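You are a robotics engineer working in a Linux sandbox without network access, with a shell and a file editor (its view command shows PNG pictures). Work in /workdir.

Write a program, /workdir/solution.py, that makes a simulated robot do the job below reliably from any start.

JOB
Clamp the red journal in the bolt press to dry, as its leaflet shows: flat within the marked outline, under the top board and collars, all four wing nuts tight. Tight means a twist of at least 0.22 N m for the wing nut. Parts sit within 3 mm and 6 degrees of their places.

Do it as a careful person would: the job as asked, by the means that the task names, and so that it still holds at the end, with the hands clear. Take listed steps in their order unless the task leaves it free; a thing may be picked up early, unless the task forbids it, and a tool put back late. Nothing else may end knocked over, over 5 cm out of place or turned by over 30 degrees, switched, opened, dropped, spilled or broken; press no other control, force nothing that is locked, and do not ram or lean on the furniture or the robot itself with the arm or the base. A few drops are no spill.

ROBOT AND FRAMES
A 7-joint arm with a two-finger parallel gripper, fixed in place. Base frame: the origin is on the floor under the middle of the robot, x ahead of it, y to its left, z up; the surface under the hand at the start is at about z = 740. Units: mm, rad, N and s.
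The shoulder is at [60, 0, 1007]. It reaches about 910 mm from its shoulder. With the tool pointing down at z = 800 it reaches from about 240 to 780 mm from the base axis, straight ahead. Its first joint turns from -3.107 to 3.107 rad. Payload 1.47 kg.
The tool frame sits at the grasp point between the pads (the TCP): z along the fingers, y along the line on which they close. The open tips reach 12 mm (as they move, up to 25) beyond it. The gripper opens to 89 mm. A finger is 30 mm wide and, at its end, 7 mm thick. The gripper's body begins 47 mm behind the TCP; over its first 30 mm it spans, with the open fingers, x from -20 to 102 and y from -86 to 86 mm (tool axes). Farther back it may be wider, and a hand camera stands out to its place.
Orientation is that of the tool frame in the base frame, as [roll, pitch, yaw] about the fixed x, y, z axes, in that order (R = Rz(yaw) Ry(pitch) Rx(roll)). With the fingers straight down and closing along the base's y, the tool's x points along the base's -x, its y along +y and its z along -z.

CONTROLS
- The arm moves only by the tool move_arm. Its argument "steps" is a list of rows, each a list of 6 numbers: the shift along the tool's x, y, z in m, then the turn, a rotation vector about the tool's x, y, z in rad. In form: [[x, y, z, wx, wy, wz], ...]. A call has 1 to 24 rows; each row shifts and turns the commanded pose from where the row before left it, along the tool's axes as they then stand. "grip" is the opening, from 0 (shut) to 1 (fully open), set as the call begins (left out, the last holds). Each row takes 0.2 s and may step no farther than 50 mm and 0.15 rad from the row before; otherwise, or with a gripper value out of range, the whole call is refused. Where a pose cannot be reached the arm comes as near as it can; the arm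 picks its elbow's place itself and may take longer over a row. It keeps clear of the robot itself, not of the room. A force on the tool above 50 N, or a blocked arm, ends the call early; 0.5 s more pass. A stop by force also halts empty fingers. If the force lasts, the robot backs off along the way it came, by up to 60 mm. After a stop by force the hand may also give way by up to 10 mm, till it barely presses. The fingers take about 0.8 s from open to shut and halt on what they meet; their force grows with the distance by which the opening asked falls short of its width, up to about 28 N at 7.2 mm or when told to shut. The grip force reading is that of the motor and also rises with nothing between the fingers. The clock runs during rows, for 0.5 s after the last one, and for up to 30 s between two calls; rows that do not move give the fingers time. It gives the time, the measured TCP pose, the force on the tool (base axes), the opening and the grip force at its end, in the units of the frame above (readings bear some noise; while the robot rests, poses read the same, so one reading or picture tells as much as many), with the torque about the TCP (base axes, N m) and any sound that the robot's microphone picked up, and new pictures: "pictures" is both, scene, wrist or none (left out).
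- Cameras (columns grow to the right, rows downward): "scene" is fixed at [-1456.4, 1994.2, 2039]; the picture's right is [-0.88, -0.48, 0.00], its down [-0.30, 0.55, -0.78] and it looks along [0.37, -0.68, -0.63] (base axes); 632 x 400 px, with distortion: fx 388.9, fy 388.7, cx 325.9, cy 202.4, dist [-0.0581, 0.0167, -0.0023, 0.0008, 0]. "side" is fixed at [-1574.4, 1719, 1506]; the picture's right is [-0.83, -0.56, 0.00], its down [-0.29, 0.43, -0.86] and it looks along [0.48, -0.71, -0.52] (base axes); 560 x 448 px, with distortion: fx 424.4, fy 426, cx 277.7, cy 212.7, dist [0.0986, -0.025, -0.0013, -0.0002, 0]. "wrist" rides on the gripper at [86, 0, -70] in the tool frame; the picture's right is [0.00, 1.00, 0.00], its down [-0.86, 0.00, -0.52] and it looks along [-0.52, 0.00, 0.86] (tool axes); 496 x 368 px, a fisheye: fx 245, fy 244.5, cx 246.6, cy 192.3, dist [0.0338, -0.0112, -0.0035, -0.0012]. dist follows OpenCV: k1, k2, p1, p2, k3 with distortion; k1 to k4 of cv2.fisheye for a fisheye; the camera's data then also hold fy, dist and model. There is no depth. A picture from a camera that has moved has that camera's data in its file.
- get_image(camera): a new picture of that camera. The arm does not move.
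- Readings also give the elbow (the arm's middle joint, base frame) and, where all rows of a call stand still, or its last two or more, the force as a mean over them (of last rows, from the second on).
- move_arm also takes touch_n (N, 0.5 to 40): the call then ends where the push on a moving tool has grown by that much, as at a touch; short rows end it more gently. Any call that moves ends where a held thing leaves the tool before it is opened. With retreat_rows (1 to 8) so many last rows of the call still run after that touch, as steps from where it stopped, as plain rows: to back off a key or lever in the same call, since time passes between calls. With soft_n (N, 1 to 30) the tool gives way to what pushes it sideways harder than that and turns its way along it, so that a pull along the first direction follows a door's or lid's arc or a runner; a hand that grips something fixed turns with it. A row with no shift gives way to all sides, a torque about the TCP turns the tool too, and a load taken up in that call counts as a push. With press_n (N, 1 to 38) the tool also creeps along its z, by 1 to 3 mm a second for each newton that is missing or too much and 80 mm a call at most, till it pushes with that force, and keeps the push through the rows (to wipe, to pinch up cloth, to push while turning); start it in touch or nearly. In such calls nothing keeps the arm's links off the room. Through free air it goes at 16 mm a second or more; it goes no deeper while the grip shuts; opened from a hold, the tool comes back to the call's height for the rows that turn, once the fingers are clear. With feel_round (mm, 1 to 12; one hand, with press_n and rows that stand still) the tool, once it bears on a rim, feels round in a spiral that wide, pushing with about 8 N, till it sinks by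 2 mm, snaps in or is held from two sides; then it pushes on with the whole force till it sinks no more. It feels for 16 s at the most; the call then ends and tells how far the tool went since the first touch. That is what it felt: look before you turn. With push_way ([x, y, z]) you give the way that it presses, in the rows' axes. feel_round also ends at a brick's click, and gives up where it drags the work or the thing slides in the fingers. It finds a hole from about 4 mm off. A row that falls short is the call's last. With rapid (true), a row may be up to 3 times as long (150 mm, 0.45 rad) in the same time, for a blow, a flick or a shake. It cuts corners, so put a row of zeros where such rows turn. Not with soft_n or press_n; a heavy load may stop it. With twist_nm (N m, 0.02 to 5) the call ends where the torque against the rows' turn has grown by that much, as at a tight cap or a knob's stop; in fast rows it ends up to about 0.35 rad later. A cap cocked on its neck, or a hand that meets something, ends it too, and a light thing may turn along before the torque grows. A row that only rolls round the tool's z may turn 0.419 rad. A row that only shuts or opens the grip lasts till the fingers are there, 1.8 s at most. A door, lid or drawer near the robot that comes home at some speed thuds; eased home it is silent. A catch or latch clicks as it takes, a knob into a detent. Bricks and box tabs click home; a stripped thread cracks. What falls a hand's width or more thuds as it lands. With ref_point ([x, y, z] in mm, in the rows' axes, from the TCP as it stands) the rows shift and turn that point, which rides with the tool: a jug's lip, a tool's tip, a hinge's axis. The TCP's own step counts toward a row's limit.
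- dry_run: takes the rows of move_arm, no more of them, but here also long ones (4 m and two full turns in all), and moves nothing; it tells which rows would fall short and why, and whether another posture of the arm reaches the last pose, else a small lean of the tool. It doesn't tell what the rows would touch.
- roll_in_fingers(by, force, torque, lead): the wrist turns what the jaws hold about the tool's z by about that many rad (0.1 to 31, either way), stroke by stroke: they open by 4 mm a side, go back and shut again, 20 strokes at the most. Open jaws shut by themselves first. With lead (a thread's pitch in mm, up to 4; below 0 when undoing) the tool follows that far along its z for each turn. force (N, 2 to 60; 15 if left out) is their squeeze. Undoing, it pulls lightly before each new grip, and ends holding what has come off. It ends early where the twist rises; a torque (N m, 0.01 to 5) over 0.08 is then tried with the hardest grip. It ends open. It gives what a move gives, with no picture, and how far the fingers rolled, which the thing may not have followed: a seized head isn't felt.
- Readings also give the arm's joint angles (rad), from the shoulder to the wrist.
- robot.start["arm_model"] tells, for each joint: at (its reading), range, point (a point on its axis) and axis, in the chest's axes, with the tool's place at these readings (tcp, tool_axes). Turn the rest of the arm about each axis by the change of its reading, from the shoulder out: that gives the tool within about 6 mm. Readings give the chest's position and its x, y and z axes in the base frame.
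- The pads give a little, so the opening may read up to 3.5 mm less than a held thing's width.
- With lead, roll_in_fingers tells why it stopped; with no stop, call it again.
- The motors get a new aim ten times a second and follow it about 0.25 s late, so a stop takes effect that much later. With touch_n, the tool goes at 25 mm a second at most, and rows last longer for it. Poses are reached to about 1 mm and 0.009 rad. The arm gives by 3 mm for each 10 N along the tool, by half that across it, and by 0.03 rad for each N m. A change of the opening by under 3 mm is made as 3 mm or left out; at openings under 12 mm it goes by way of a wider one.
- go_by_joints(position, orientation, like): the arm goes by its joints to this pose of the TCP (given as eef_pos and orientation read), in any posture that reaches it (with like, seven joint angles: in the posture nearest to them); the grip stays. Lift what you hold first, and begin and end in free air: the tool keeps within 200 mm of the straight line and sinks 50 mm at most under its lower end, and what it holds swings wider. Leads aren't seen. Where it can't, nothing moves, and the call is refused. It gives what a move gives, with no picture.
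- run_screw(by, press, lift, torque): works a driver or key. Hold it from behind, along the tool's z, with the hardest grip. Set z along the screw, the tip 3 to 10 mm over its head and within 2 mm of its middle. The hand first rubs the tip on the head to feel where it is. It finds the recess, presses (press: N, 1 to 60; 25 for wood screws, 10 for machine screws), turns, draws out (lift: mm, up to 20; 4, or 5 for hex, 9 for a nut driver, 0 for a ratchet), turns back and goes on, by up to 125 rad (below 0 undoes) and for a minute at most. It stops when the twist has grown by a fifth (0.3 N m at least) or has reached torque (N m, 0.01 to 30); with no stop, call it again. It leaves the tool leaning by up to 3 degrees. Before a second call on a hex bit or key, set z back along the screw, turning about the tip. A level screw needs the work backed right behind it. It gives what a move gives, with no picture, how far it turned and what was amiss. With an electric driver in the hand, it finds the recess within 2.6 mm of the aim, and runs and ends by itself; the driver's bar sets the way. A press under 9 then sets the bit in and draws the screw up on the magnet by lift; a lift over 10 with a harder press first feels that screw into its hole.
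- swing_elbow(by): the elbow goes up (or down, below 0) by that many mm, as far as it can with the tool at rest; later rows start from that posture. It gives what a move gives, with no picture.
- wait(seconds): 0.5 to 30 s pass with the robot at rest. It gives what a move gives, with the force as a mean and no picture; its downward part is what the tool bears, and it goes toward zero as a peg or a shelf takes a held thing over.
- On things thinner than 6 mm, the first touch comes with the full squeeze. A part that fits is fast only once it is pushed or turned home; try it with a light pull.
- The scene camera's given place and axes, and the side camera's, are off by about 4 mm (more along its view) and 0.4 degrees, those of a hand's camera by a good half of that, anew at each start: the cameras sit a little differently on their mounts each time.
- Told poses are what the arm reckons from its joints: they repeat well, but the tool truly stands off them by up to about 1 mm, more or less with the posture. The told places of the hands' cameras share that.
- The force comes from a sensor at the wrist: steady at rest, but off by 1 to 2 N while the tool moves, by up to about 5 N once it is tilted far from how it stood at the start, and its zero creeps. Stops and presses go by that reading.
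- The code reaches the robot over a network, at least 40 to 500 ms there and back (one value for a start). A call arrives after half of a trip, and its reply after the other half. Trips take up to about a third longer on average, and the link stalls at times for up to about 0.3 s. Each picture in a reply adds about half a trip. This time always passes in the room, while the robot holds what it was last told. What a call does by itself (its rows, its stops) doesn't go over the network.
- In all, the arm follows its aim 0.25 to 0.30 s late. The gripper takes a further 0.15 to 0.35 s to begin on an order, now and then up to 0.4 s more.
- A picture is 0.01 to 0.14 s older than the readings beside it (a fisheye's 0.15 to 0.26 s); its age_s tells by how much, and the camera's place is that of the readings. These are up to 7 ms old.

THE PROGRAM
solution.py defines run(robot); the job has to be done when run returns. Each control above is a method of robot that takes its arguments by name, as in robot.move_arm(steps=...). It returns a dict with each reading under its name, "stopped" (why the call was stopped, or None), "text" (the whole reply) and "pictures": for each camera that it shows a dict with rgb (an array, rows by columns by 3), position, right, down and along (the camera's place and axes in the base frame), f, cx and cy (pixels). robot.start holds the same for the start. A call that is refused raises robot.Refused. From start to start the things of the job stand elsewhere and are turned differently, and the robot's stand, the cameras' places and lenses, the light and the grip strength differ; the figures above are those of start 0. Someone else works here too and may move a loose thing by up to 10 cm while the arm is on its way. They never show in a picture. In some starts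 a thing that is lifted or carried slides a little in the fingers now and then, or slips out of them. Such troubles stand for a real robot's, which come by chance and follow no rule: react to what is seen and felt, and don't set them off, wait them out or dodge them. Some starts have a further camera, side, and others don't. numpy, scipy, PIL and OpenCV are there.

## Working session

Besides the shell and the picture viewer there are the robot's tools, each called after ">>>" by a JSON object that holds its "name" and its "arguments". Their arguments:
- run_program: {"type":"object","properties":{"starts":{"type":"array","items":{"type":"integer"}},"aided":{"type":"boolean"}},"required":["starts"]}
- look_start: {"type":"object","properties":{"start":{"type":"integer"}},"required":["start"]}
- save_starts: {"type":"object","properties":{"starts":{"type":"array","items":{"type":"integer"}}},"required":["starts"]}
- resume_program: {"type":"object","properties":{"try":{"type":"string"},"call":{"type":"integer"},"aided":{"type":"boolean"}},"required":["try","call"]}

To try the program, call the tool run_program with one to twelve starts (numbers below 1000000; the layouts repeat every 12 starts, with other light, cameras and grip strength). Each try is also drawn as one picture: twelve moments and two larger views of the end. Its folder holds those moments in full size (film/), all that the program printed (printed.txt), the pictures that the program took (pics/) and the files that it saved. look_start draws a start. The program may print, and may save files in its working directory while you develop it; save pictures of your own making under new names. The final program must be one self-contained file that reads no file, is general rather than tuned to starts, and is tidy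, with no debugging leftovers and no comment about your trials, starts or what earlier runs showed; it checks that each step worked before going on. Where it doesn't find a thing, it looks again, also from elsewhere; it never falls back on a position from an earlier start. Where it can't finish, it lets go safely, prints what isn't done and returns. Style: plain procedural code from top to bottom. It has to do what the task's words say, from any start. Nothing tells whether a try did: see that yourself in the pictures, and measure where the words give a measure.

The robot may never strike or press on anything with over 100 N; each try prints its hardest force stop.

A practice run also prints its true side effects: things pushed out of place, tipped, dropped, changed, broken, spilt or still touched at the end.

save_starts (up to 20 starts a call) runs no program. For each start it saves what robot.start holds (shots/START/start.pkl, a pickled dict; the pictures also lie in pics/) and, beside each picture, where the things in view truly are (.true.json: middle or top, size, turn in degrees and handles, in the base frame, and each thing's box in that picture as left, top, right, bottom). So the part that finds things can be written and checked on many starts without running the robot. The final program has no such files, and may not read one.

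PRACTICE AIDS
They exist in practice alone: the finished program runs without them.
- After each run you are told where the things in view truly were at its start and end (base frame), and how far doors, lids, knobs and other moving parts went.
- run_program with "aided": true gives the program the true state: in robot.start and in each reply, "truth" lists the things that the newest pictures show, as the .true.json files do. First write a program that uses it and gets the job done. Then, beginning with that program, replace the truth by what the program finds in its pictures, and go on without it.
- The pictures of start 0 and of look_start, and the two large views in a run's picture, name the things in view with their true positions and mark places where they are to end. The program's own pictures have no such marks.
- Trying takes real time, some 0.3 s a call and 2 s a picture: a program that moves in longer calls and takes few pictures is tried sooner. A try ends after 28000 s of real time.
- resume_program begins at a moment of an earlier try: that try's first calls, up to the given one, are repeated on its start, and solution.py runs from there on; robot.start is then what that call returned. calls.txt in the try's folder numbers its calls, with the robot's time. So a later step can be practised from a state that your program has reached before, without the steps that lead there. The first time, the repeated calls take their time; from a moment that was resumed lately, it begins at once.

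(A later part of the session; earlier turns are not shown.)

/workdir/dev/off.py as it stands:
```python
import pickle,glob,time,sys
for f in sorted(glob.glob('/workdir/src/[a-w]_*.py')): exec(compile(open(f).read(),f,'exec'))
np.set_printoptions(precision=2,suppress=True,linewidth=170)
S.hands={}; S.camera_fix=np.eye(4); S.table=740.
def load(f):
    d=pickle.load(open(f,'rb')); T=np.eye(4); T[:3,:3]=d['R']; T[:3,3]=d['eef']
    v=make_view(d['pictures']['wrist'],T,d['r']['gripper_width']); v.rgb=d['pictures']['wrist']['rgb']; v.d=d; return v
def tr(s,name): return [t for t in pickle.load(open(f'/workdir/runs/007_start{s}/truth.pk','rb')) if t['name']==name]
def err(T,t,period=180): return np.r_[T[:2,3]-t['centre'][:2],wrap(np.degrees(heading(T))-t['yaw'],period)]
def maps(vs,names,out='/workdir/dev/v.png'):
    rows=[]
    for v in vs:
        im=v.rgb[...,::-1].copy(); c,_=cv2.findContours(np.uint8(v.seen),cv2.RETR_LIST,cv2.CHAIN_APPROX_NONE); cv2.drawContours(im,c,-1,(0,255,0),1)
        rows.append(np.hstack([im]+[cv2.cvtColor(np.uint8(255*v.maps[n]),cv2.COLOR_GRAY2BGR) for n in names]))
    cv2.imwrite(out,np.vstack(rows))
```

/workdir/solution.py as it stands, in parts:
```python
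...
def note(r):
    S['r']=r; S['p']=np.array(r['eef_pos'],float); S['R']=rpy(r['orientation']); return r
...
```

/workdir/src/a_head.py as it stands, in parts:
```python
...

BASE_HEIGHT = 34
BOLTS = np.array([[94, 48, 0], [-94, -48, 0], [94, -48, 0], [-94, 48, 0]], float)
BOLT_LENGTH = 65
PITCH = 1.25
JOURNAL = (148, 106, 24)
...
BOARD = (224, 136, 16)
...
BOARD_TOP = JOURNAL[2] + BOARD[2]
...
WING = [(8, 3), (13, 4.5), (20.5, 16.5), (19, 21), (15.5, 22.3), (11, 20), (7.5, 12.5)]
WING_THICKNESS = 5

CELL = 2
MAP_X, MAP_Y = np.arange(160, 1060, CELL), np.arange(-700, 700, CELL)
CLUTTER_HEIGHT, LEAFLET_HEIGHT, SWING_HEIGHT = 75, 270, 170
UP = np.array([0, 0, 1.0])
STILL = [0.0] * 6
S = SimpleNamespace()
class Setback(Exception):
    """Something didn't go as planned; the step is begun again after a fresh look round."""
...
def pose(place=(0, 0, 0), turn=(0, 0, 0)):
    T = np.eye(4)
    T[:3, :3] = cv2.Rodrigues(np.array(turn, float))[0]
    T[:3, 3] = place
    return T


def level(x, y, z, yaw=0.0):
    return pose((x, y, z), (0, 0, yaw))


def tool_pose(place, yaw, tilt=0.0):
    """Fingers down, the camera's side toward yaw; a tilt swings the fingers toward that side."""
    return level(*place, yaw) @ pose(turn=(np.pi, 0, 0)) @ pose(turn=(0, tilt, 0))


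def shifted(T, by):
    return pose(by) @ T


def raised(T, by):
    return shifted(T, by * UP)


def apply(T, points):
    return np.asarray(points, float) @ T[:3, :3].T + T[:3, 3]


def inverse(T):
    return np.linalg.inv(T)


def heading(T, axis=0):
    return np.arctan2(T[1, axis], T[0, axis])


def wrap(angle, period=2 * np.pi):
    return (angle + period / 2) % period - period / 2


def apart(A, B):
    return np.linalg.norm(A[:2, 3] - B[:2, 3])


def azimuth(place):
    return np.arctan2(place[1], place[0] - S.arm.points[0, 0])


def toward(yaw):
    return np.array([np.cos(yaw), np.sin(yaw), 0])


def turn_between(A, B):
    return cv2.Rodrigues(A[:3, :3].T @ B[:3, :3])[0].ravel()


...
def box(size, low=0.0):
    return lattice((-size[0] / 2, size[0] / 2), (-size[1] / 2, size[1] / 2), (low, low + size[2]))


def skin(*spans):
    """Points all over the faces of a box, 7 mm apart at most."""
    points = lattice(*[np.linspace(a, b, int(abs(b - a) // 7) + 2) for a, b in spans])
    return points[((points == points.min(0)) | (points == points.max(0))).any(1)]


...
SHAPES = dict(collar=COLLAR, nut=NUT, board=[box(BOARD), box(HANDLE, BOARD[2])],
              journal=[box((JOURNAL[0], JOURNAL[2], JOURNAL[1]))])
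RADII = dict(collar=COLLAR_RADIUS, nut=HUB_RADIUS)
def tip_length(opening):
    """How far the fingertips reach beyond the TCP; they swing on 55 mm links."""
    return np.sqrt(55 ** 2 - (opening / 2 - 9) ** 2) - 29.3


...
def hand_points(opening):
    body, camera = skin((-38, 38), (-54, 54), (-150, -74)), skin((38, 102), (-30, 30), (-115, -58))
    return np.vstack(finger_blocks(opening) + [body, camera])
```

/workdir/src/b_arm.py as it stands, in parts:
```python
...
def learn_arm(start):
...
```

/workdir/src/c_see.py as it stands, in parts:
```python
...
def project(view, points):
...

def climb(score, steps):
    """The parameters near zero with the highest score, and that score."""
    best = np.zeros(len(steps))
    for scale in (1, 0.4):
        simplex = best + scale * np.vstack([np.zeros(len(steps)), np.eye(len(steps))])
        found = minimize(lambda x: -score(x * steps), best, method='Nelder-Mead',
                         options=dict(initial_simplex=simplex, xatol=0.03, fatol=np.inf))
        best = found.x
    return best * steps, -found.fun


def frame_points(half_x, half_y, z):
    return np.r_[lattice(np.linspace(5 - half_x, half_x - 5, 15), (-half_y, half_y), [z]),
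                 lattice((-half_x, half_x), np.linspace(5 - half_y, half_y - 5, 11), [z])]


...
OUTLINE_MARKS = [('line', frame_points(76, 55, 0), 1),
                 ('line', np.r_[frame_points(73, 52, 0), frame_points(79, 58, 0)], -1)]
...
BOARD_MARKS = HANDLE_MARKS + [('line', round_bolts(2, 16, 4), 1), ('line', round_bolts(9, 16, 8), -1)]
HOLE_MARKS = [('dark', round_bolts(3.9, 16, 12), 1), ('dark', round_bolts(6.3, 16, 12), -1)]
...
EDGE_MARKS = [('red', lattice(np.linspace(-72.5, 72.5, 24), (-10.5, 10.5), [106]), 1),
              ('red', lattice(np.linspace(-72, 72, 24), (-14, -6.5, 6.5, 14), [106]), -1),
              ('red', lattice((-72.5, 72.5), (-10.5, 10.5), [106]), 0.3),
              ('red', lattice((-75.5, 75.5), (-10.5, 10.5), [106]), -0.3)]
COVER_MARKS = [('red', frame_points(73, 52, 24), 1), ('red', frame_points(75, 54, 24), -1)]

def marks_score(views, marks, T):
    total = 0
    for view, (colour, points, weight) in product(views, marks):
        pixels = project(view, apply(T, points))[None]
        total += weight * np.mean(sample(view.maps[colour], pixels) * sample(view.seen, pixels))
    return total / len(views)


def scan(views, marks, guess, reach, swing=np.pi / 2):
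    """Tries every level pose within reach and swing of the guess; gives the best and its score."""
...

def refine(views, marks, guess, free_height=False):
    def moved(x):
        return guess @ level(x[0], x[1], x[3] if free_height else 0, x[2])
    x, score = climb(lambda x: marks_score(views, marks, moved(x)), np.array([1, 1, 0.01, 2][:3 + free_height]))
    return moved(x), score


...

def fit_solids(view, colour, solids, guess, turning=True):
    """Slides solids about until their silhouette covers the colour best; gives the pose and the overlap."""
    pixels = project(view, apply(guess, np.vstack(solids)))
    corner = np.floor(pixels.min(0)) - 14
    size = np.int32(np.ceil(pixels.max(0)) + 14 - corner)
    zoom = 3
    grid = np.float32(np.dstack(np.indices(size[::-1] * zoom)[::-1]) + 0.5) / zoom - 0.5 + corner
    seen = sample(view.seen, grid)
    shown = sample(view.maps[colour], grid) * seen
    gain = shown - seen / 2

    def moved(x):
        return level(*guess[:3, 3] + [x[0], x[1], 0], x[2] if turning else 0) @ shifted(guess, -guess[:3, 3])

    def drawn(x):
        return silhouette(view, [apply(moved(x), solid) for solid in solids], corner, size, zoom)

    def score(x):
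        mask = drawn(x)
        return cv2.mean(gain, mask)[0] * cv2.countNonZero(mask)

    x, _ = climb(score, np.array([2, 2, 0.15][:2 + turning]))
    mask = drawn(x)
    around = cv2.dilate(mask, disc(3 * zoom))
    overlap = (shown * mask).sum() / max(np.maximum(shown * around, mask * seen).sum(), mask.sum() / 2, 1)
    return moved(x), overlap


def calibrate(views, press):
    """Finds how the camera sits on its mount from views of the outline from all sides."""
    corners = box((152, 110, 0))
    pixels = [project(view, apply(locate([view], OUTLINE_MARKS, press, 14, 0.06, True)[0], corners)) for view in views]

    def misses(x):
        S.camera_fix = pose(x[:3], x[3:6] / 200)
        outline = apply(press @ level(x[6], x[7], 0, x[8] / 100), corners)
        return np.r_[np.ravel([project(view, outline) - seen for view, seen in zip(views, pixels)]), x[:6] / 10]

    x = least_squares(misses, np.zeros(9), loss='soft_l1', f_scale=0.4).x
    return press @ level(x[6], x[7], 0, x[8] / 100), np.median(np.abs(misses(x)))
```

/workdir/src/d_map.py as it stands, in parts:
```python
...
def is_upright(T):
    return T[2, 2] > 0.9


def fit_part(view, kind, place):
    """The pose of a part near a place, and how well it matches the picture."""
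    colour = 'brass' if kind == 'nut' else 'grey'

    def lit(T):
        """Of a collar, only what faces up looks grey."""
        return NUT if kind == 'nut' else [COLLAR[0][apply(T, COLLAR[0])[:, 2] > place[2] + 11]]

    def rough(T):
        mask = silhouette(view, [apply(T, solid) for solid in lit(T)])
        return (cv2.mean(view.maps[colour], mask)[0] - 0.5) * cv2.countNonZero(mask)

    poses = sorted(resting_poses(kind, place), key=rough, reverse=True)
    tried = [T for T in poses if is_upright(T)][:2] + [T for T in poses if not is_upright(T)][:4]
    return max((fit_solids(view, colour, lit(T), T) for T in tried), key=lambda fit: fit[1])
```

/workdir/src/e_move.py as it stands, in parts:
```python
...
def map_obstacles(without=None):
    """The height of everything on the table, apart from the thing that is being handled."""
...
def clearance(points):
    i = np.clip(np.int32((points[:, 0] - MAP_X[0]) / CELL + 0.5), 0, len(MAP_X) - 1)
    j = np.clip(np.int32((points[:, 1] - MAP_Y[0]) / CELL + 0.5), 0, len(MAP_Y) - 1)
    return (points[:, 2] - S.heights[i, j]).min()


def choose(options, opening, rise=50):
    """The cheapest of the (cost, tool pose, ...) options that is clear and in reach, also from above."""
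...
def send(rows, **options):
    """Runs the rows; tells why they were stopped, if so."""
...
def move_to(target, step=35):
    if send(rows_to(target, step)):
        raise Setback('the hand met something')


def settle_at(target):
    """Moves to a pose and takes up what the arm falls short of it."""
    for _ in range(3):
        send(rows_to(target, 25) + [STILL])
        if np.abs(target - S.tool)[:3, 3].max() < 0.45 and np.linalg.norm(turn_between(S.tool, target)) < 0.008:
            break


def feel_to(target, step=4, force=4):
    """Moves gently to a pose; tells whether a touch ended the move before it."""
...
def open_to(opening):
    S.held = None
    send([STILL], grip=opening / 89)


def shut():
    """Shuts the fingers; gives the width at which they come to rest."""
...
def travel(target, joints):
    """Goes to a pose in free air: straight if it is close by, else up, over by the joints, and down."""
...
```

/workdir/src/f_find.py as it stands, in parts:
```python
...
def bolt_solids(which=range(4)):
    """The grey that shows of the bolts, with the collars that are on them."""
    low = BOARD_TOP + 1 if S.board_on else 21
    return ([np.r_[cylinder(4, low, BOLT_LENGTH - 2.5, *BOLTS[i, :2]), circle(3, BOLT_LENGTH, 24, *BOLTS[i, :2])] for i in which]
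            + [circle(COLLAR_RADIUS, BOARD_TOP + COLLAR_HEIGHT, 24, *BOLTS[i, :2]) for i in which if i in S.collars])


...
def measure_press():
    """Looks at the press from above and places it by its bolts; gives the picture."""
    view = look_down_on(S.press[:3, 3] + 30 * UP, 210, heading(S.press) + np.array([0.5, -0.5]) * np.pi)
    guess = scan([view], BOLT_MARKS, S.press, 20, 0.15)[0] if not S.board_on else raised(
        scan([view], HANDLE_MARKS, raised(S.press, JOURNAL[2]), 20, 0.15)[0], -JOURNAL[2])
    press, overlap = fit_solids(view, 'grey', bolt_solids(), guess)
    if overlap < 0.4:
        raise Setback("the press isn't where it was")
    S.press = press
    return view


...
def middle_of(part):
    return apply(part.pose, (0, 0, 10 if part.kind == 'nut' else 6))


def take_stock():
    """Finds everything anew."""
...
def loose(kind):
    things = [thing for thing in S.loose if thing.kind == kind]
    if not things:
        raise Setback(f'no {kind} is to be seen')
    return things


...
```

```bash
cd /workdir; python3 - <<'E'
s=open('src/c_see.py').read()
a=s.index("def refine("); b=s.index("def fit_solids")
s=s[:a]+'''def refine(views, marks, guess, steps=(1, 1, 0, 0, 0, 0.01)):
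    """Fits a pose finely; steps has a size for each of its shifts and turns that is free to change."""
    free = np.diag(steps)[np.flatnonzero(steps)]

    def moved(x):
        return guess @ pose(*np.split(x @ free, 2))

    x, score = climb(lambda x: marks_score(views, marks, moved(x)), len(free))
    return moved(x), score


def locate(view, marks, guess, reach=25, swing=0.25):
    return refine([view], marks, scan([view], marks, guess, reach, swing)[0])


'''+s[b:]
a=s.index("def climb("); b=s.index("def frame_points")
s=s[:a]+'''def climb(score, count):
    """The parameters near zero with the highest score, and that score."""
    best = np.zeros(count)
    for scale in (1, 0.4):
        simplex = best + scale * np.vstack([np.zeros(count), np.eye(count)])
        found = minimize(lambda x: -score(x), best, method='Nelder-Mead',
                         options=dict(initial_simplex=simplex, xatol=0.03, fatol=np.inf))
        best = found.x
    return best, -found.fun


'''+s[b:]
s=s.replace("def fit_solids(view, colour, solids, guess, turning=True):","def fit_solids(view, colour, solids, guess, turn_step):")
s=s.replace("return level(*guess[:3, 3] + [x[0], x[1], 0], x[2] if turning else 0) @ shifted(guess, -guess[:3, 3])","return level(*guess[:3, 3] + [2 * x[0], 2 * x[1], 0], turn_step * x[2:].sum()) @ shifted(guess, -guess[:3, 3])")
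s=s.replace("x, _ = climb(score, np.array([2, 2, 0.15][:2 + turning]))","x, _ = climb(score, 3 if turn_step else 2)")
s=s.replace("""    pixels = [project(view, apply(locate([view], OUTLINE_MARKS, press, 14, 0.06, True)[0], corners)) for view in views]
""","""    pixels = []
    for view in views:
        rough, _ = scan([view], OUTLINE_MARKS, press, 14, 0.06)
        pixels.append(project(view, apply(refine([view], OUTLINE_MARKS, rough, (1, 1, 2, 0, 0, 0.01))[0], corners)))
""")
s=s.replace("COVER_MARKS = [('red', frame_points(73, 52, 24), 1), ('red', frame_points(75, 54, 24), -1)]","COVER_MARKS = [('red', frame_points(73, 52, 24), 1), ('red', frame_points(75, 54, 24), -1),\n               ('red', frame_points(55, 35, 24), 1)]")
open('src/c_see.py','w').write(s)
s=open('src/d_map.py').read()
s=s.replace("    return max((fit_solids(view, colour, lit(T), T) for T in tried), key=lambda fit: fit[1])","    fits = [fit_solids(view, colour, lit(T), T, 0 if kind == 'collar' and is_upright(T) else 0.15) for T in tried]\n    return max(fits, key=lambda fit: fit[1])")
open('src/d_map.py','w').write(s)
s=open('src/f_find.py').read()
s=s.replace("fit_solids(view, 'grey', bolt_solids(), guess)","fit_solids(view, 'grey', bolt_solids(), guess, 0.02)")
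open('src/f_find.py','w').write(s)
E
cat > src/g_hand.py <<'E'
# ---------------------------------------------------------------- picking up and putting down

def grasp(cost, point, floor, yaw, tilt, width, inset=15):
    """An option to close on a point, with the fingers' lowest corner just over the floor.

    The point lies inset from the pads' edge; in a tilted hand it lies as far into their corner as it can.
    """
    height, side = point[2] - floor, 1 if tilt >= 0 else -1
    if tilt:
        inset = height * np.tan(np.pi / 4 - abs(tilt))
    tool = tool_pose(point - height * UP - side * inset * toward(yaw), yaw, tilt)
    return cost, tool @ pose((15 * side, 0, -tip_length(width))), width


def pick_up(thing, plan, refit, hover):
    """Hovers over a thing, places it from there, and takes it; gives what the plan said of the grasp."""
    for attempt in range(5):
        map_obstacles(without=thing)
        tool, joints, width, opening, *purpose = plan(thing)
        above = raised(tool, hover)
        if attempt and apart(above, S.tool) < 8 and np.linalg.norm(turn_between(above, S.tool)) < 0.15:
            break
        map_obstacles()
        open_to(opening)
        travel(above, joints)
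        refit(thing, look())
    else:
        raise Setback(f"the {thing.kind} doesn't stay in one place")
    settle_at(raised(tool, 30))
    if feel_to(tool) and S.tool[2, 3] > tool[2, 3] + 2.5:
        raise Setback(f'the fingers met something on their way down to the {thing.kind}')
    settle_at(shifted(tool, max(0, S.tool[2, 3] - tool[2, 3] - 0.5) * UP))
    grip = inverse(tool) @ thing.pose
    grip[::2, 3] += (inverse(S.tool) @ tool)[::2, 3]
    if not width[0] <= shut() <= width[1]:
        raise Setback(f"the fingers didn't close on the {thing.kind}")
    corners = np.vstack(SHAPES[thing.kind])
    S.held = SimpleNamespace(kind=thing.kind, grip=grip, width=S.opening, opening=opening, origin=S.tool, joints=joints,
                             points=apply(grip, skin(*zip(corners.min(0), corners.max(0)))))
    S.loose = [other for other in S.loose if other is not thing]
    map_obstacles()
    move_to(raised(S.tool, 45), step=12)
    return purpose


def refit_held(marks, steps):
    """Measures how the held thing sits in the fingers now."""
    view = look()
    guesses = [S.tool @ S.held.grip @ pose((0, 0, sunk)) for sunk in (0, -6, -12)]
    T, score = max((refine([view], marks, guess, steps) for guess in guesses), key=lambda fit: fit[1])
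    if score < 0.25:
        raise Setback(f'the {S.held.kind} has shifted too far in the fingers')
    S.held.grip = inverse(S.tool) @ T


def let_go():
    open_to(S.held.opening)
    move_to(raised(S.tool, 45), step=20)


def set_down(tool, joints):
    """Lowers the held thing till it rests, lets go, and gives its pose."""
    travel(raised(tool, 50), joints)
    move_to(raised(tool, 14))
    if not feel_to(raised(tool, -6), step=1.5, force=3):
        raise Setback(f'nothing bears the {S.held.kind}')
    resting = S.tool @ S.held.grip
    let_go()
    return resting


def free_spots():
    """Places on the table, within easy reach, with room all round."""
    room = cv2.distanceTransform(np.uint8(S.heights < S.table + 1), cv2.DIST_L2, 3) * CELL
    return [(min(room[i, j], 110), np.array([MAP_X[i], MAP_Y[j], S.table]))
            for i, j in product(range(0, len(MAP_X), 20), range(0, len(MAP_Y), 20))
            if room[i, j] > 55 and 420 < np.hypot(MAP_X[i], MAP_Y[j]) < 660]


def put_aside():
    """Puts the held part down in a free spot, the same way up as it was picked."""
    part = S.held.origin @ S.held.grip
    middle = part[:3, 3] * (1, 1, 0) + (apply(part, np.vstack(SHAPES[S.held.kind]))[:, 2].min()) * UP
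    options = []
    for room, spot in free_spots():
        for turn in np.arange(-3, 3.1, 0.5):
            tool = level(*spot, azimuth(spot) + turn - heading(S.held.origin)) @ shifted(S.held.origin, -middle)
            options.append((np.linalg.norm(spot - middle) / 250 - room / 60 + 0.3 * abs(turn), tool))
    kind = S.held.kind
    S.loose.append(SimpleNamespace(kind=kind, pose=set_down(*choose(options, [round(S.opening), S.held.opening])), floor=S.table))


def stand_up():
    """Swings a part that lay on its side upright, and stands it on the top board or the table."""
    kind, grip = S.held.kind, S.held.grip
    places = [(abs(x) / 50 + abs(turn), apply(S.press, (x, side * 42, BOARD_TOP)), heading(S.press) - side * np.pi / 2 + turn)
              for side in (1, -1) for x in (0, -30, 30) for turn in (0, -0.35, 0.35)]
    taken = [middle_of(part) for part in S.loose]
    places = [place for place in places if all(np.linalg.norm(place[1] - other) > 60 for other in taken)]
    places += [(4 - room / 60, spot, azimuth(spot) + turn) for room, spot in free_spots() for turn in (-1, 1)]
    options = []
    for (cost, spot, yaw), lean in product(places, (0.05, 0.18, 0.3)):
        tool = tool_pose((0, 0, 0), yaw, np.pi / 2 - lean)
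        foot = spot + RADII[kind] * np.sin(lean) * UP
        options.append((cost + 3 * lean, shifted(tool, foot - (tool @ grip)[:3, 3]), spot[2]))
    tool, joints, floor = choose(options, [round(S.opening), S.held.opening])
    resting = set_down(tool, joints)
    S.loose.append(SimpleNamespace(kind=kind, pose=level(*resting[:2, 3], floor, heading(resting)), floor=floor))


def plan_part(part):
    """The best grasp on a collar or nut: one fit to mount it, else to stand it up, else to fetch it nearer."""
    T, floor, nut = part.pose, part.floor + 2, part.kind == 'nut'
    span = heading(T)
    if is_upright(T) and nut:
        best = [grasp(0, apply(T, (0, 0, 19)), part.floor + PINCH_HEIGHT, span + flip, 0, 4) for flip in (0, np.pi)]
        holds = [(span, 9, 17), (span + np.pi / 2, 17, 41)]
    elif is_upright(T):
        yaws = azimuth(T[:3, 3]) + np.arange(-7, 8) * np.pi / 8
        best = [grasp(0, apply(T, (0, 0, 9)), floor, yaw, 0, 24) for yaw in yaws]
        holds = [(yaw, 9, 24) for yaw in yaws[4:11]]
    else:
        along, width, inset = (17, 41, 10) if nut else (6, 24, 4)
        best = [grasp(0, apply(T, (0, 0, along)), floor, heading(T, 2), 0, width, inset)]
        holds = [(heading(T, 2), along, width), (span, 10 if nut else 6, 22 if nut else 12)]
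    others = [grasp(abs(tilt) + 2 * abs(skew), apply(T, (0, 0, along)), floor, yaw + flip + skew, tilt, width)
              for (yaw, along, width), flip, tilt, skew in product(holds, (0, np.pi), (0, 0.3, 0.55, 0.8, 1.0), (0, -0.2, 0.2))]
    for purpose, options in (('mount' if is_upright(T) else 'stand up', best), ('fetch', others)):
        for gap in (16, 8):
            for width in sorted({option[2] for option in options}, reverse=True):
                try:
                    opening = max(width + gap, 22)
                    tool, joints, _ = choose([option for option in options if option[2] == width], [width, opening], HOVER)
                except Setback:
                    continue
                widths = (width - 2, width + 3) if purpose == 'mount' else (width - 11, width + 5)
                return tool, joints, widths, opening, purpose
    raise Setback(f'no clear way to grasp the {part.kind}')


def refit_part(part, view):
    T, overlap = fit_part(view, part.kind, [*middle_of(part)[:2], part.floor])
    if overlap < 0.55:
        raise Setback(f"the {part.kind} isn't where it was")
    part.pose = T


def take_part(kind):
    """Ends with a collar or nut held upright in an upright hand."""
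    part = min(loose(kind), key=lambda part: apart(part.pose, S.press) + 150 * S.random.random() * (S.setbacks > 1))
    for _ in range(5):
        purpose, = pick_up(part, plan_part, refit_part, HOVER)
        if purpose == 'mount':
            return
        stand_up() if purpose == 'stand up' else put_aside()
        part = S.loose[-1]
    raise Setback(f"the {kind} won't stand upright")


E
cat > src/h_job.py <<'E'
# ---------------------------------------------------------------- the journal

def plan_journal(journal):
    edge = apply(journal.pose, (0, 0, JOURNAL[1]))
    options = [grasp(0, edge, edge[2] - 20, heading(journal.pose) + flip, 0, 24) for flip in (0, np.pi)]
    return *choose(options, [50], 70)[:2], (20, 27), 50


def refit_journal(journal, view):
    T, score = locate(view, EDGE_MARKS, journal.pose, 30, 0.3)
    if score < 0.7:
        raise Setback("the journal isn't where it was")
    journal.pose = S.rest = T


def lay_journal():
    """Sets the journal's spine on the far line of the outline, and lets its front edge down on a finger."""
    pick_up(loose('journal')[0], plan_journal, refit_journal, 70)
    options = []
    for side, flip, slope in product((0, np.pi), (0, np.pi), (0.66, 0.78, 0.56)):
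        near = S.press @ level(0, 0, 0, side)
        leaning = near @ pose((0, -JOURNAL[1] / 2 - 1, 0), (slope - np.pi / 2, 0, 0)) @ level(0, -JOURNAL[2] / 2, 0, flip)
        tool = leaning @ inverse(S.held.grip)
        fingertip = apply(tool, (0, -32 * np.sign(tool[2, 1]), tip_length(50)))
        low = shifted(tool, apply(near, (0, JOURNAL[1] / 2 - 8, 3)) - fingertip)
        options.append((4 * abs(slope - 0.66), low, leaning, near[:3, 1]))
    low, joints, leaning, outward = choose(options, [50], 70)
    travel(raised(leaning @ inverse(S.held.grip), 70), joints)
    refit_held(EDGE_MARKS, (1, 0, 2, 0, 0.02, 0))
    tool = leaning @ inverse(S.held.grip)
    move_to(raised(tool, 70))
    if feel_to(raised(tool, 6)) or not feel_to(raised(tool, -8), step=1.5, force=3):
        raise Setback("the journal didn't meet the base where it should")
    open_to(50)
    S.journal_in = True
    feel_to(low, step=3, force=8)
    move_to(shifted(S.tool, 32 * outward), step=3)
    move_to(raised(S.tool, 60))
    map_obstacles()


def push_journal(spot, normal, proud):
    """Pushes one side of the journal back to its line with the shut fingers."""
    end = apply(S.press, spot + (7 - 0.2) * normal + (9 + tip_length(0)) * UP)
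    way = S.press[:3, :3] @ normal
    yaw = np.arctan2(way[1], way[0])
    S.journal_in = False
    map_obstacles()
    start, joints = choose([(0, tool_pose(end + (proud + 5) * way, yaw + turn)) for turn in (np.pi / 2, -np.pi / 2)], [0], 70)
    S.journal_in = True
    map_obstacles()
    travel(raised(start, 70), joints)
    move_to(raised(start, 24))
    if not feel_to(start):
        feel_to(shifted(start, -(proud + 5) * way), step=1.5, force=6)
        move_to(shifted(S.tool, 4 * way))
    move_to(raised(S.tool, 70))


def square_journal():
    """Nudges the journal till it lies evenly within the outline."""
    open_to(0)
    half_x, half_y = JOURNAL[0] / 2, JOURNAL[1] / 2
    sides = [(np.array([x, side * half_y, 0]), np.array([0, side, 0])) for side in (1, -1) for x in (-50, 50)]
    sides += [(np.array([side * half_x, 0, 0]), np.array([side, 0, 0])) for side in (1, -1)]
    for _ in range(12):
        journal, score = locate(measure_press(), COVER_MARKS, S.press, 50, 0.6)
        if score < 1.3:
            raise Setback("the journal doesn't lie flat on the base")
        off = inverse(S.press) @ journal
        corners = box(JOURNAL)
        if np.abs(apply(off, corners) - corners).max() < 1.2:
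            return
        proud = [(apply(off, spot) - spot) @ normal for spot, normal in sides]
        worst = int(np.argmax(proud))
        spot, normal = sides[worst]
        if worst < 4 and proud[worst ^ 1] > 0.6 * proud[worst]:
            spot = spot * (0, 1, 0)
        push_journal(spot, normal, proud[worst] + 15 * abs(off[1, 0]))
    raise Setback("the journal won't stay within the outline")


# ---------------------------------------------------------------- board and collars

def slip_over_bolts(tool, depth):
    """Lowers the held thing from over the bolts' tips, where tool has it, by depth; tells whether it went on."""
    settle_at(raised(tool, 7))
    feel_to(raised(S.tool, -7 - depth - 3), step=2)
    for _ in range(2):
        if tool[2, 3] - S.tool[2, 3] < depth - 2:
            send([STILL] * 3, press_n=8, feel_round=4, push_way=(-S.tool[2, :3]).tolist())
    return tool[2, 3] - S.tool[2, 3] > 0.6 * depth


def plan_board(board):
    middle = apply(board.pose, (0, 0, BOARD[2] + 20))
    options = [grasp(2 * abs(tilt), middle, middle[2] - 16, heading(board.pose) + flip, tilt, 20)
               for flip in (0, np.pi) for tilt in (0, 0.2, 0.4, 0.6, -0.2)]
    return *choose(options, [20, 44], 90)[:2], (16, 23), 44


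def refit_board(board, view):
    rough, score = scan([view], BOARD_MARKS, board.pose, 30, 0.3)
    board.pose, holes = locate(view, HOLE_MARKS, rough, 6, 0.05)
    if score < 2 or holes < 0.2:
        raise Setback("the top board isn't where it was")


def put_board_on():
    pick_up(loose('board')[0], plan_board, refit_board, 90)
    places = [S.press @ level(0, 0, BOLT_LENGTH, flip) for flip in (0, np.pi)]
    tool, joints, place = choose([(0, place @ inverse(S.held.grip), place) for place in places], [20, 44], 30)
    travel(raised(tool, 30), joints)
    for _ in range(2):
        refit_held(HOLE_MARKS, (1, 1, 2, 0, 0, 0.01))
        if slip_over_bolts(place @ inverse(S.held.grip), BOLT_LENGTH - JOURNAL[2]):
            S.board_on = True
            let_go()
            map_obstacles()
            return
        move_to(raised(tool, 30))
    raise Setback("the top board didn't go over the bolts")


def bolt_tip(bolt):
    return apply(S.press, BOLTS[bolt] + BOLT_LENGTH * UP)


def aim_at_bolt(bolt, yaws, openings):
    """Brings the held part over a bolt and places that bolt anew; gives the tool's pose with the part on its tip."""
    def over(yaw):
        tool = tool_pose((0, 0, 0), yaw)
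        return shifted(tool, bolt_tip(bolt) - (tool @ S.held.grip)[:3, 3])

    tool, joints = choose([(0, over(yaw)) for yaw in yaws], openings, 40)
    travel(raised(tool, 40), joints)
    refit_bolt(bolt, look())
    return over(heading(tool))


def refit_bolt(bolt, view):
    press, overlap = fit_solids(view, 'grey', bolt_solids([bolt]), S.press, 0)
    if overlap < 0.45 or apart(press, S.press) > 8:
        raise Setback("the bolt isn't where it was")
    S.press = press


def put_collar_on(bolt):
    take_part('collar')
    yaws = azimuth(bolt_tip(bolt)) + np.arange(-2, 2.1, 0.5)
    for _ in range(2):
        if slip_over_bolts(aim_at_bolt(bolt, yaws, [24, 40]), BOLT_LENGTH - BOARD_TOP):
            S.collars.add(bolt)
            let_go()
            map_obstacles()
            return
        move_to(raised(S.tool, 30))
    raise Setback("the collar didn't go over its bolt")


# ---------------------------------------------------------------- wing nuts

def roll(angle, step, **options):
    count = int(abs(angle) / step) + 1
    return send([[0, 0, 0, 0, 0, angle / count]] * count, **options)


def stroke_start(bolt):
    """The yaw from which a half turn clockwise is best made."""
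    tip = bolt_tip(bolt)
    over = tip + (tip_length(50) + 2) * UP

    def room(start):
        return min(clearance(apply(tool_pose(over, start - turn), hand_points(52))) for turn in np.linspace(0, np.pi, 9))

    return max(azimuth(tip) + np.pi / 2 + np.array([0, 0.5, -0.5]), key=lambda start: min(room(start), 1))


def start_nut(bolt):
    """Sets a nut on its bolt and turns it till the thread holds it."""
    take_part('nut')
    start = stroke_start(bolt)
    for _ in range(3):
        tool = aim_at_bolt(bolt, [start], [4])
        if slip_over_bolts(tool, NUT_SINKS):
            axis = apply(inverse(S.tool), bolt_tip(bolt))
            roll(np.pi, 0.145, press_n=5, ref_point=[axis[0], axis[1], 0])
            seated = S.tool
            if feel_to(raised(seated, 5), step=1):
                foot = (seated @ S.held.grip)[2, 3]
                S.nuts[bolt] = SimpleNamespace(yaw=heading(seated), height=foot - S.press[2, 3], start=start)
                open_to(52)
                map_obstacles()
                return
        move_to(raised(S.tool, 30))
    raise Setback("the nut didn't take the thread")


def turn_nut(bolt, twist, step):
    """One stroke of at most half a turn or so; gives the angle, and whether the twist stopped it."""
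    nut = S.nuts[bolt]
    yaw = nut.start + wrap(nut.yaw - nut.start + 1, np.pi) - 1
    tool = tool_pose(apply(S.press, BOLTS[bolt] + (nut.height + PINCH_HEIGHT + tip_length(4)) * UP), yaw)
    open_to(52)
    if apart(tool, S.tool) > 5:
        if S.tool[2, 3] < tool[2, 3] + 30:
            move_to(raised(S.tool, 45))
        travel(raised(tool, 45), choose([(0, tool)], [52], 45)[1])
        feel_to(tool)
    else:
        roll(wrap(heading(S.tool) - yaw + np.pi / 2) - np.pi / 2 if False else -((yaw - heading(S.tool) + 0.5) % (2 * np.pi) - 0.5), 0.41)
    settle_at(tool)
    if not 2 < shut() < 8:
        raise Setback("the fingers didn't close on the nut's wings")
    before = S.tool
    stopped = roll(yaw - nut.start + np.pi, step, twist_nm=twist)
    turned = (heading(before) - heading(S.tool) + 1) % (2 * np.pi) - 1
    nut.yaw, nut.height = heading(S.tool), nut.height - PITCH * turned / (2 * np.pi)
    if turned > 2.5:
        S.press = shifted(S.press, 0.7 * ((before + S.tool)[:3, 3] / 2 - bolt_tip(bolt)) * (1, 1, 0))
    return turned, bool(stopped)


def run_nut_down(bolt):
    for _ in range(24):
        if turn_nut(bolt, 0.1, 0.2)[1]:
            return
    raise Setback("the nut doesn't come down on its collar")


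def tighten_nuts():
    for bolt in range(4):
        while not turn_nut(bolt, 0.35, 0.04)[1]:
            pass
    open_to(52)
    move_to(raised(S.tool, 120))


E
cat > src/x_run.py <<'E'
# ---------------------------------------------------------------- the job

def recover():
    """Puts down what is held and finds everything anew."""
    if S.held:
        move_to(raised(S.tool, 30))
        set_down(S.held.origin, S.held.joints)
    else:
        open_to(min(S.opening + 12, 89) if S.reply['gripper_force'] > 10 else S.opening)
        move_to(raised(S.tool, 40))
    take_stock()
    if S.calibrated:
        measure_press()


def persist(step, *arguments):
    """Does a step, and begins it anew after a setback."""
    for S.setbacks in range(6):
        try:
            if S.setbacks:
                recover()
            return step(*arguments)
        except Setback as setback:
            print(f'Setback: {setback}.')
    raise Setback('too many setbacks')


def begin(robot):
    vars(S).clear()
    vars(S).update(robot=robot, held=None, camera_fix=np.eye(4), calibrated=False, surveys=0, setbacks=0, press=np.eye(4),
                   journal_in=False, board_on=False, collars=set(), nuts={}, random=np.random.default_rng(0))
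    note(robot.start)
    learn_arm(robot.start)
    S.lens = apply(inverse(S.tool), robot.start['pictures']['wrist']['position'])
    S.table = TABLE
    S.heights = np.full((len(MAP_X), len(MAP_Y)), S.table + 115, np.float32)


def run(robot):
    begin(robot)
    persist(take_stock)
    persist(measure_bench)
    persist(lay_journal)
    persist(square_journal)
    persist(put_board_on)
    persist(take_stock)
    persist(measure_press)
    for bolt in range(4):
        persist(put_collar_on, bolt)
    for bolt in range(4):
        persist(start_nut, bolt)
        persist(run_nut_down, bolt)
    persist(tighten_nuts)
E
python3 - <<'E'
s=open('/workdir/src/a_head.py').read()
s=s.replace("BASE_HEIGHT = 34\n","TABLE = 740\nBASE_HEIGHT = 34\n").replace("WING_THICKNESS = 5\n","WING_THICKNESS = 5\nNUT_SINKS = 6\nPINCH_HEIGHT = 15\nHOVER = 55\n")
open('/workdir/src/a_head.py','w').write(s)
s=open('/workdir/src/h_job.py').read()
s=s.replace("roll(wrap(heading(S.tool) - yaw + np.pi / 2) - np.pi / 2 if False else -((yaw - heading(S.tool) + 0.5) % (2 * np.pi) - 0.5), 0.41)","roll(0.5 - (yaw - heading(S.tool) + 0.5) % (2 * np.pi), 0.41)")
open('/workdir/src/h_job.py','w').write(s)
E
cat > dev/tail.py <<'E'


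# ======== development logging (not part of the final program)
import pickle as _pk, traceback as _tb, time as _time, sys as _sys
np.set_printoptions(precision=2, suppress=True, linewidth=200)
_log = None
_n = [0]
def LOG(*a):
    global _log
    if _log is None: _log = open('log.txt', 'w')
    print(*a, file=_log, flush=True)
def _fmt(x):
    if isinstance(x, np.ndarray) and x.shape == (4, 4): return f'<{x[0,3]:.1f} {x[1,3]:.1f} {x[2,3]:.1f} y{np.degrees(heading(x)):.1f} z{x[2,2]:.2f}>'
    if isinstance(x, (tuple, list)): return '(' + ', '.join(_fmt(e) for e in x[:8]) + ')'
    if isinstance(x, (float, np.floating)): return f'{x:.2f}'
    if isinstance(x, SimpleNamespace): return f'{x.kind}{_fmt(x.pose)}' if hasattr(x, 'pose') else 'ns'
    return str(x)[:70] if not callable(x) else x.__name__
class _Robot:
    def __init__(s, r): s.r = r; s.start = r.start; s.Refused = r.Refused
    def __getattr__(s, name):
        def call(**k):
            _n[0] += 1
            try: r = getattr(s.r, name)(**k)
            except s.r.Refused as e: LOG('REFUSED', name, e); raise
            f = _sys._getframe(1); st = []
            while f and f.f_code.co_name != 'persist' and len(st) < 12:
                if f.f_code.co_name not in ('w', 'send', '<listcomp>', 'run'): st.append(f.f_code.co_name)
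                f = f.f_back
            o = {a: b for a, b in k.items() if a not in ('steps', 'position', 'orientation', 'like', 'push_way', 'ref_point', 'pictures')}
            extra = [l for l in r['text'].split('\n') if not any(l.startswith(p) for p in ('time_s', 'eef_pos', 'orientation', 'contact_force', 'torque', 'gripper_', 'joint', 'elbow', 'chest', 'stopped', 'mean force', 'pic', 'wrist'))]
            LOG(f"  #{_n[0]} {r['time_s']} {'<'.join(st[:3])} n{len(k.get('steps', []))} {_fmt([f'{a}={_fmt(b)}' for a, b in o.items()]) if o else ''} {r['eef_pos']} y{np.degrees(r['orientation'][2]):.1f} F{r['contact_force']} Tz{r['torque'][2]} w{r['gripper_width']}/{r['gripper_force']:.0f}", ('q' + str(np.array(r['joint angles']))) if name != 'move_arm' or 'twist_nm' in k else '', (r['stopped'] or '')[:75], *extra)
            return r
        return call
def _trace(name, show_args=False):
    fn = globals()[name]
    def w(*a, **k):
        t = _time.process_time()
        try: r = fn(*a, **k)
        except Setback as e: LOG(f'{name} SETBACK {e}'); raise
        LOG(f'{name}', _fmt([x for x in a if not isinstance(x, (list, SimpleNamespace)) or hasattr(x, 'pose')]) if show_args else '', '->', _fmt(r), f'cpu{_time.process_time() - t:.1f}')
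        return r
    w.__name__ = name; globals()[name] = w
for _f in ('calibrate', 'find_parts', 'locate', 'plan_part', 'plan_board', 'plan_journal', 'slip_over_bolts', 'turn_nut', 'find'): _trace(_f)
for _f in ('fit_part', 'push_journal', 'persist'): _trace(_f, True)
_fs = fit_solids
def fit_solids(view, colour, solids, guess, turn_step):
    r = _fs(view, colour, solids, guess, turn_step)
    if _sys._getframe(1).f_code.co_name in ('refit_bolt', 'measure_press'): LOG('bolts', _fmt(guess), '->', _fmt(r))
    return r
_rh = refit_held
def refit_held(*a):
    g = S.held.grip; _rh(*a); d = inverse(g) @ S.held.grip; LOG('held moved', d[:3, 3], np.degrees(turn_between(np.eye(4), d)))
_look = look
def look():
    v = _look(); f = _sys._getframe(1)
    while f.f_code.co_name in ('look_from', 'look_down_on', '<listcomp>'): f = f.f_back
    name = f'v{_n[0]:04d}_{f.f_code.co_name}'
    _pk.dump(dict(pictures={'wrist': S.reply['pictures']['wrist']}, eef=S.tool[:3, 3], R=S.tool[:3, :3], r={'gripper_width': S.opening}, truth=S.reply.get('truth'),
                  fix=S.camera_fix, press=S.press, table=S.table, held=S.held, collars=set(S.collars), board_on=S.board_on), open(name + '.pkl', 'wb'))
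    if S.reply.get('truth'):
        LOG('truth', ' | '.join(f"{t['name'].split()[-1]} {t['centre']} {t['yaw']:.0f} t{t['tilt']}" for t in S.reply['truth'] if 'centre' in t and t['name'] in ('bolt press', 'red journal', 'top board', 'wing nut', 'black collar') and np.hypot(t['centre'][0] - S.tool[0, 3], t['centre'][1] - S.tool[1, 3]) < 110))
    return v
_run = run
def run(robot):
    try: _run(_Robot(robot))
    except Exception: LOG(_tb.format_exc()); print(_tb.format_exc()[-600:])
    LOG('END', S.reply['time_s'])
E
cat > dev/mk.sh <<'E'
#!/bin/bash
# mk.sh [final | extra tail]
cd /workdir
cat src/[a-x]_*.py > solution.py
if [ "$1" != final ]; then cat dev/tail.py $1 >> solution.py; fi
python3 -c "import ast;ast.parse(open('/workdir/solution.py').read())"
E
chmod +x dev/mk.sh; sed -i 's/S.hands={}; //' dev/off.py; dev/mk.sh; wc -l solution.py
```

```text
1330 solution.py
```

>>> {"name": "run_program", "arguments": {"starts": [0], "aided": true}}

```text
start 0: the program ran to its end; ended at 313 s after 198 calls; force stops 0; side effects: none; picture: runs/009_start0/film.png
truly, at the start (base frame, mm): bolt press middle [549.0, -85.0, 790.0], turned 12.0 degrees; red journal middle [565.0, 76.0, 801.0], turned 176.0 degrees; top board middle [549.0, -314.0, 762.0], turned -152.0 degrees; black collar middle [380.0, -33.0, 746.0], turned -26.0 degrees; black collar middle [738.0, 62.0, 746.0], turned 89.0 degrees; black collar middle [365.0, 69.0, 746.0], turned 100.0 degrees; black collar middle [767.0, 137.0, 746.0], turned 74.0 degrees; wing nut middle [531.0, 172.0, 748.0], turned -68.0 degrees; wing nut middle [594.0, 180.0, 748.0], turned 38.0 degrees; wing nut middle [691.0, 226.0, 748.0], turned -135.0 degrees; book rest middle [565.0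, 76.0, 760.0], turned -94.0 degrees
truly, at the end (base frame, mm): bolt press middle [549.0, -85.0, 790.0], turned 12.0 degrees; red journal middle [546.0, -94.0, 786.0], turned -175.0 degrees; top board middle [549.0, -314.0, 762.0], turned -152.0 degrees; black collar middle [380.0, -33.0, 746.0], turned -26.0 degrees; black collar middle [738.0, 62.0, 746.0], turned 89.0 degrees; black collar middle [365.0, 69.0, 746.0], turned 100.0 degrees; black collar middle [767.0, 137.0, 746.0], turned 74.0 degrees; wing nut middle [531.0, 172.0, 748.0], turned -68.0 degrees; wing nut middle [594.0, 180.0, 748.0], turned 38.0 degrees; wing nut middle [700.0, 114.0, 748.0], turned -154.0 degrees; wing nut middle [691.0, 226.0, 748.0], turned -135.0 degrees; book rest middle [565.0, 76.0, 760.0], turned -94.0 degrees
Setback: the journal won't stay within the outline.
    if note(S.robot.go_by_joints(position=target[:3, 3].tolist(), orientation=orientation.tolist(), like=joints.tolist())):
            ~~~~~~~~~~~~~~~~~~~~^^^^^^^^^^^^^^^^^^^^^^^^^^^^^^^^^^^^^^^^^^^^^^^^^^^^^^^^^^^^^^^^^^^^^^^^^^^^^^^^^^^^^^^^^
  File "solution.py", line 1286, in call
    try: r = getattr(s.r, name)(**k)
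             ~~~~~~~~~~~~~~~~~~^^^^^
    return self._answer()
           ~~~~~~~~~~~~^^
Refused: it found no way there; nothing moved
```

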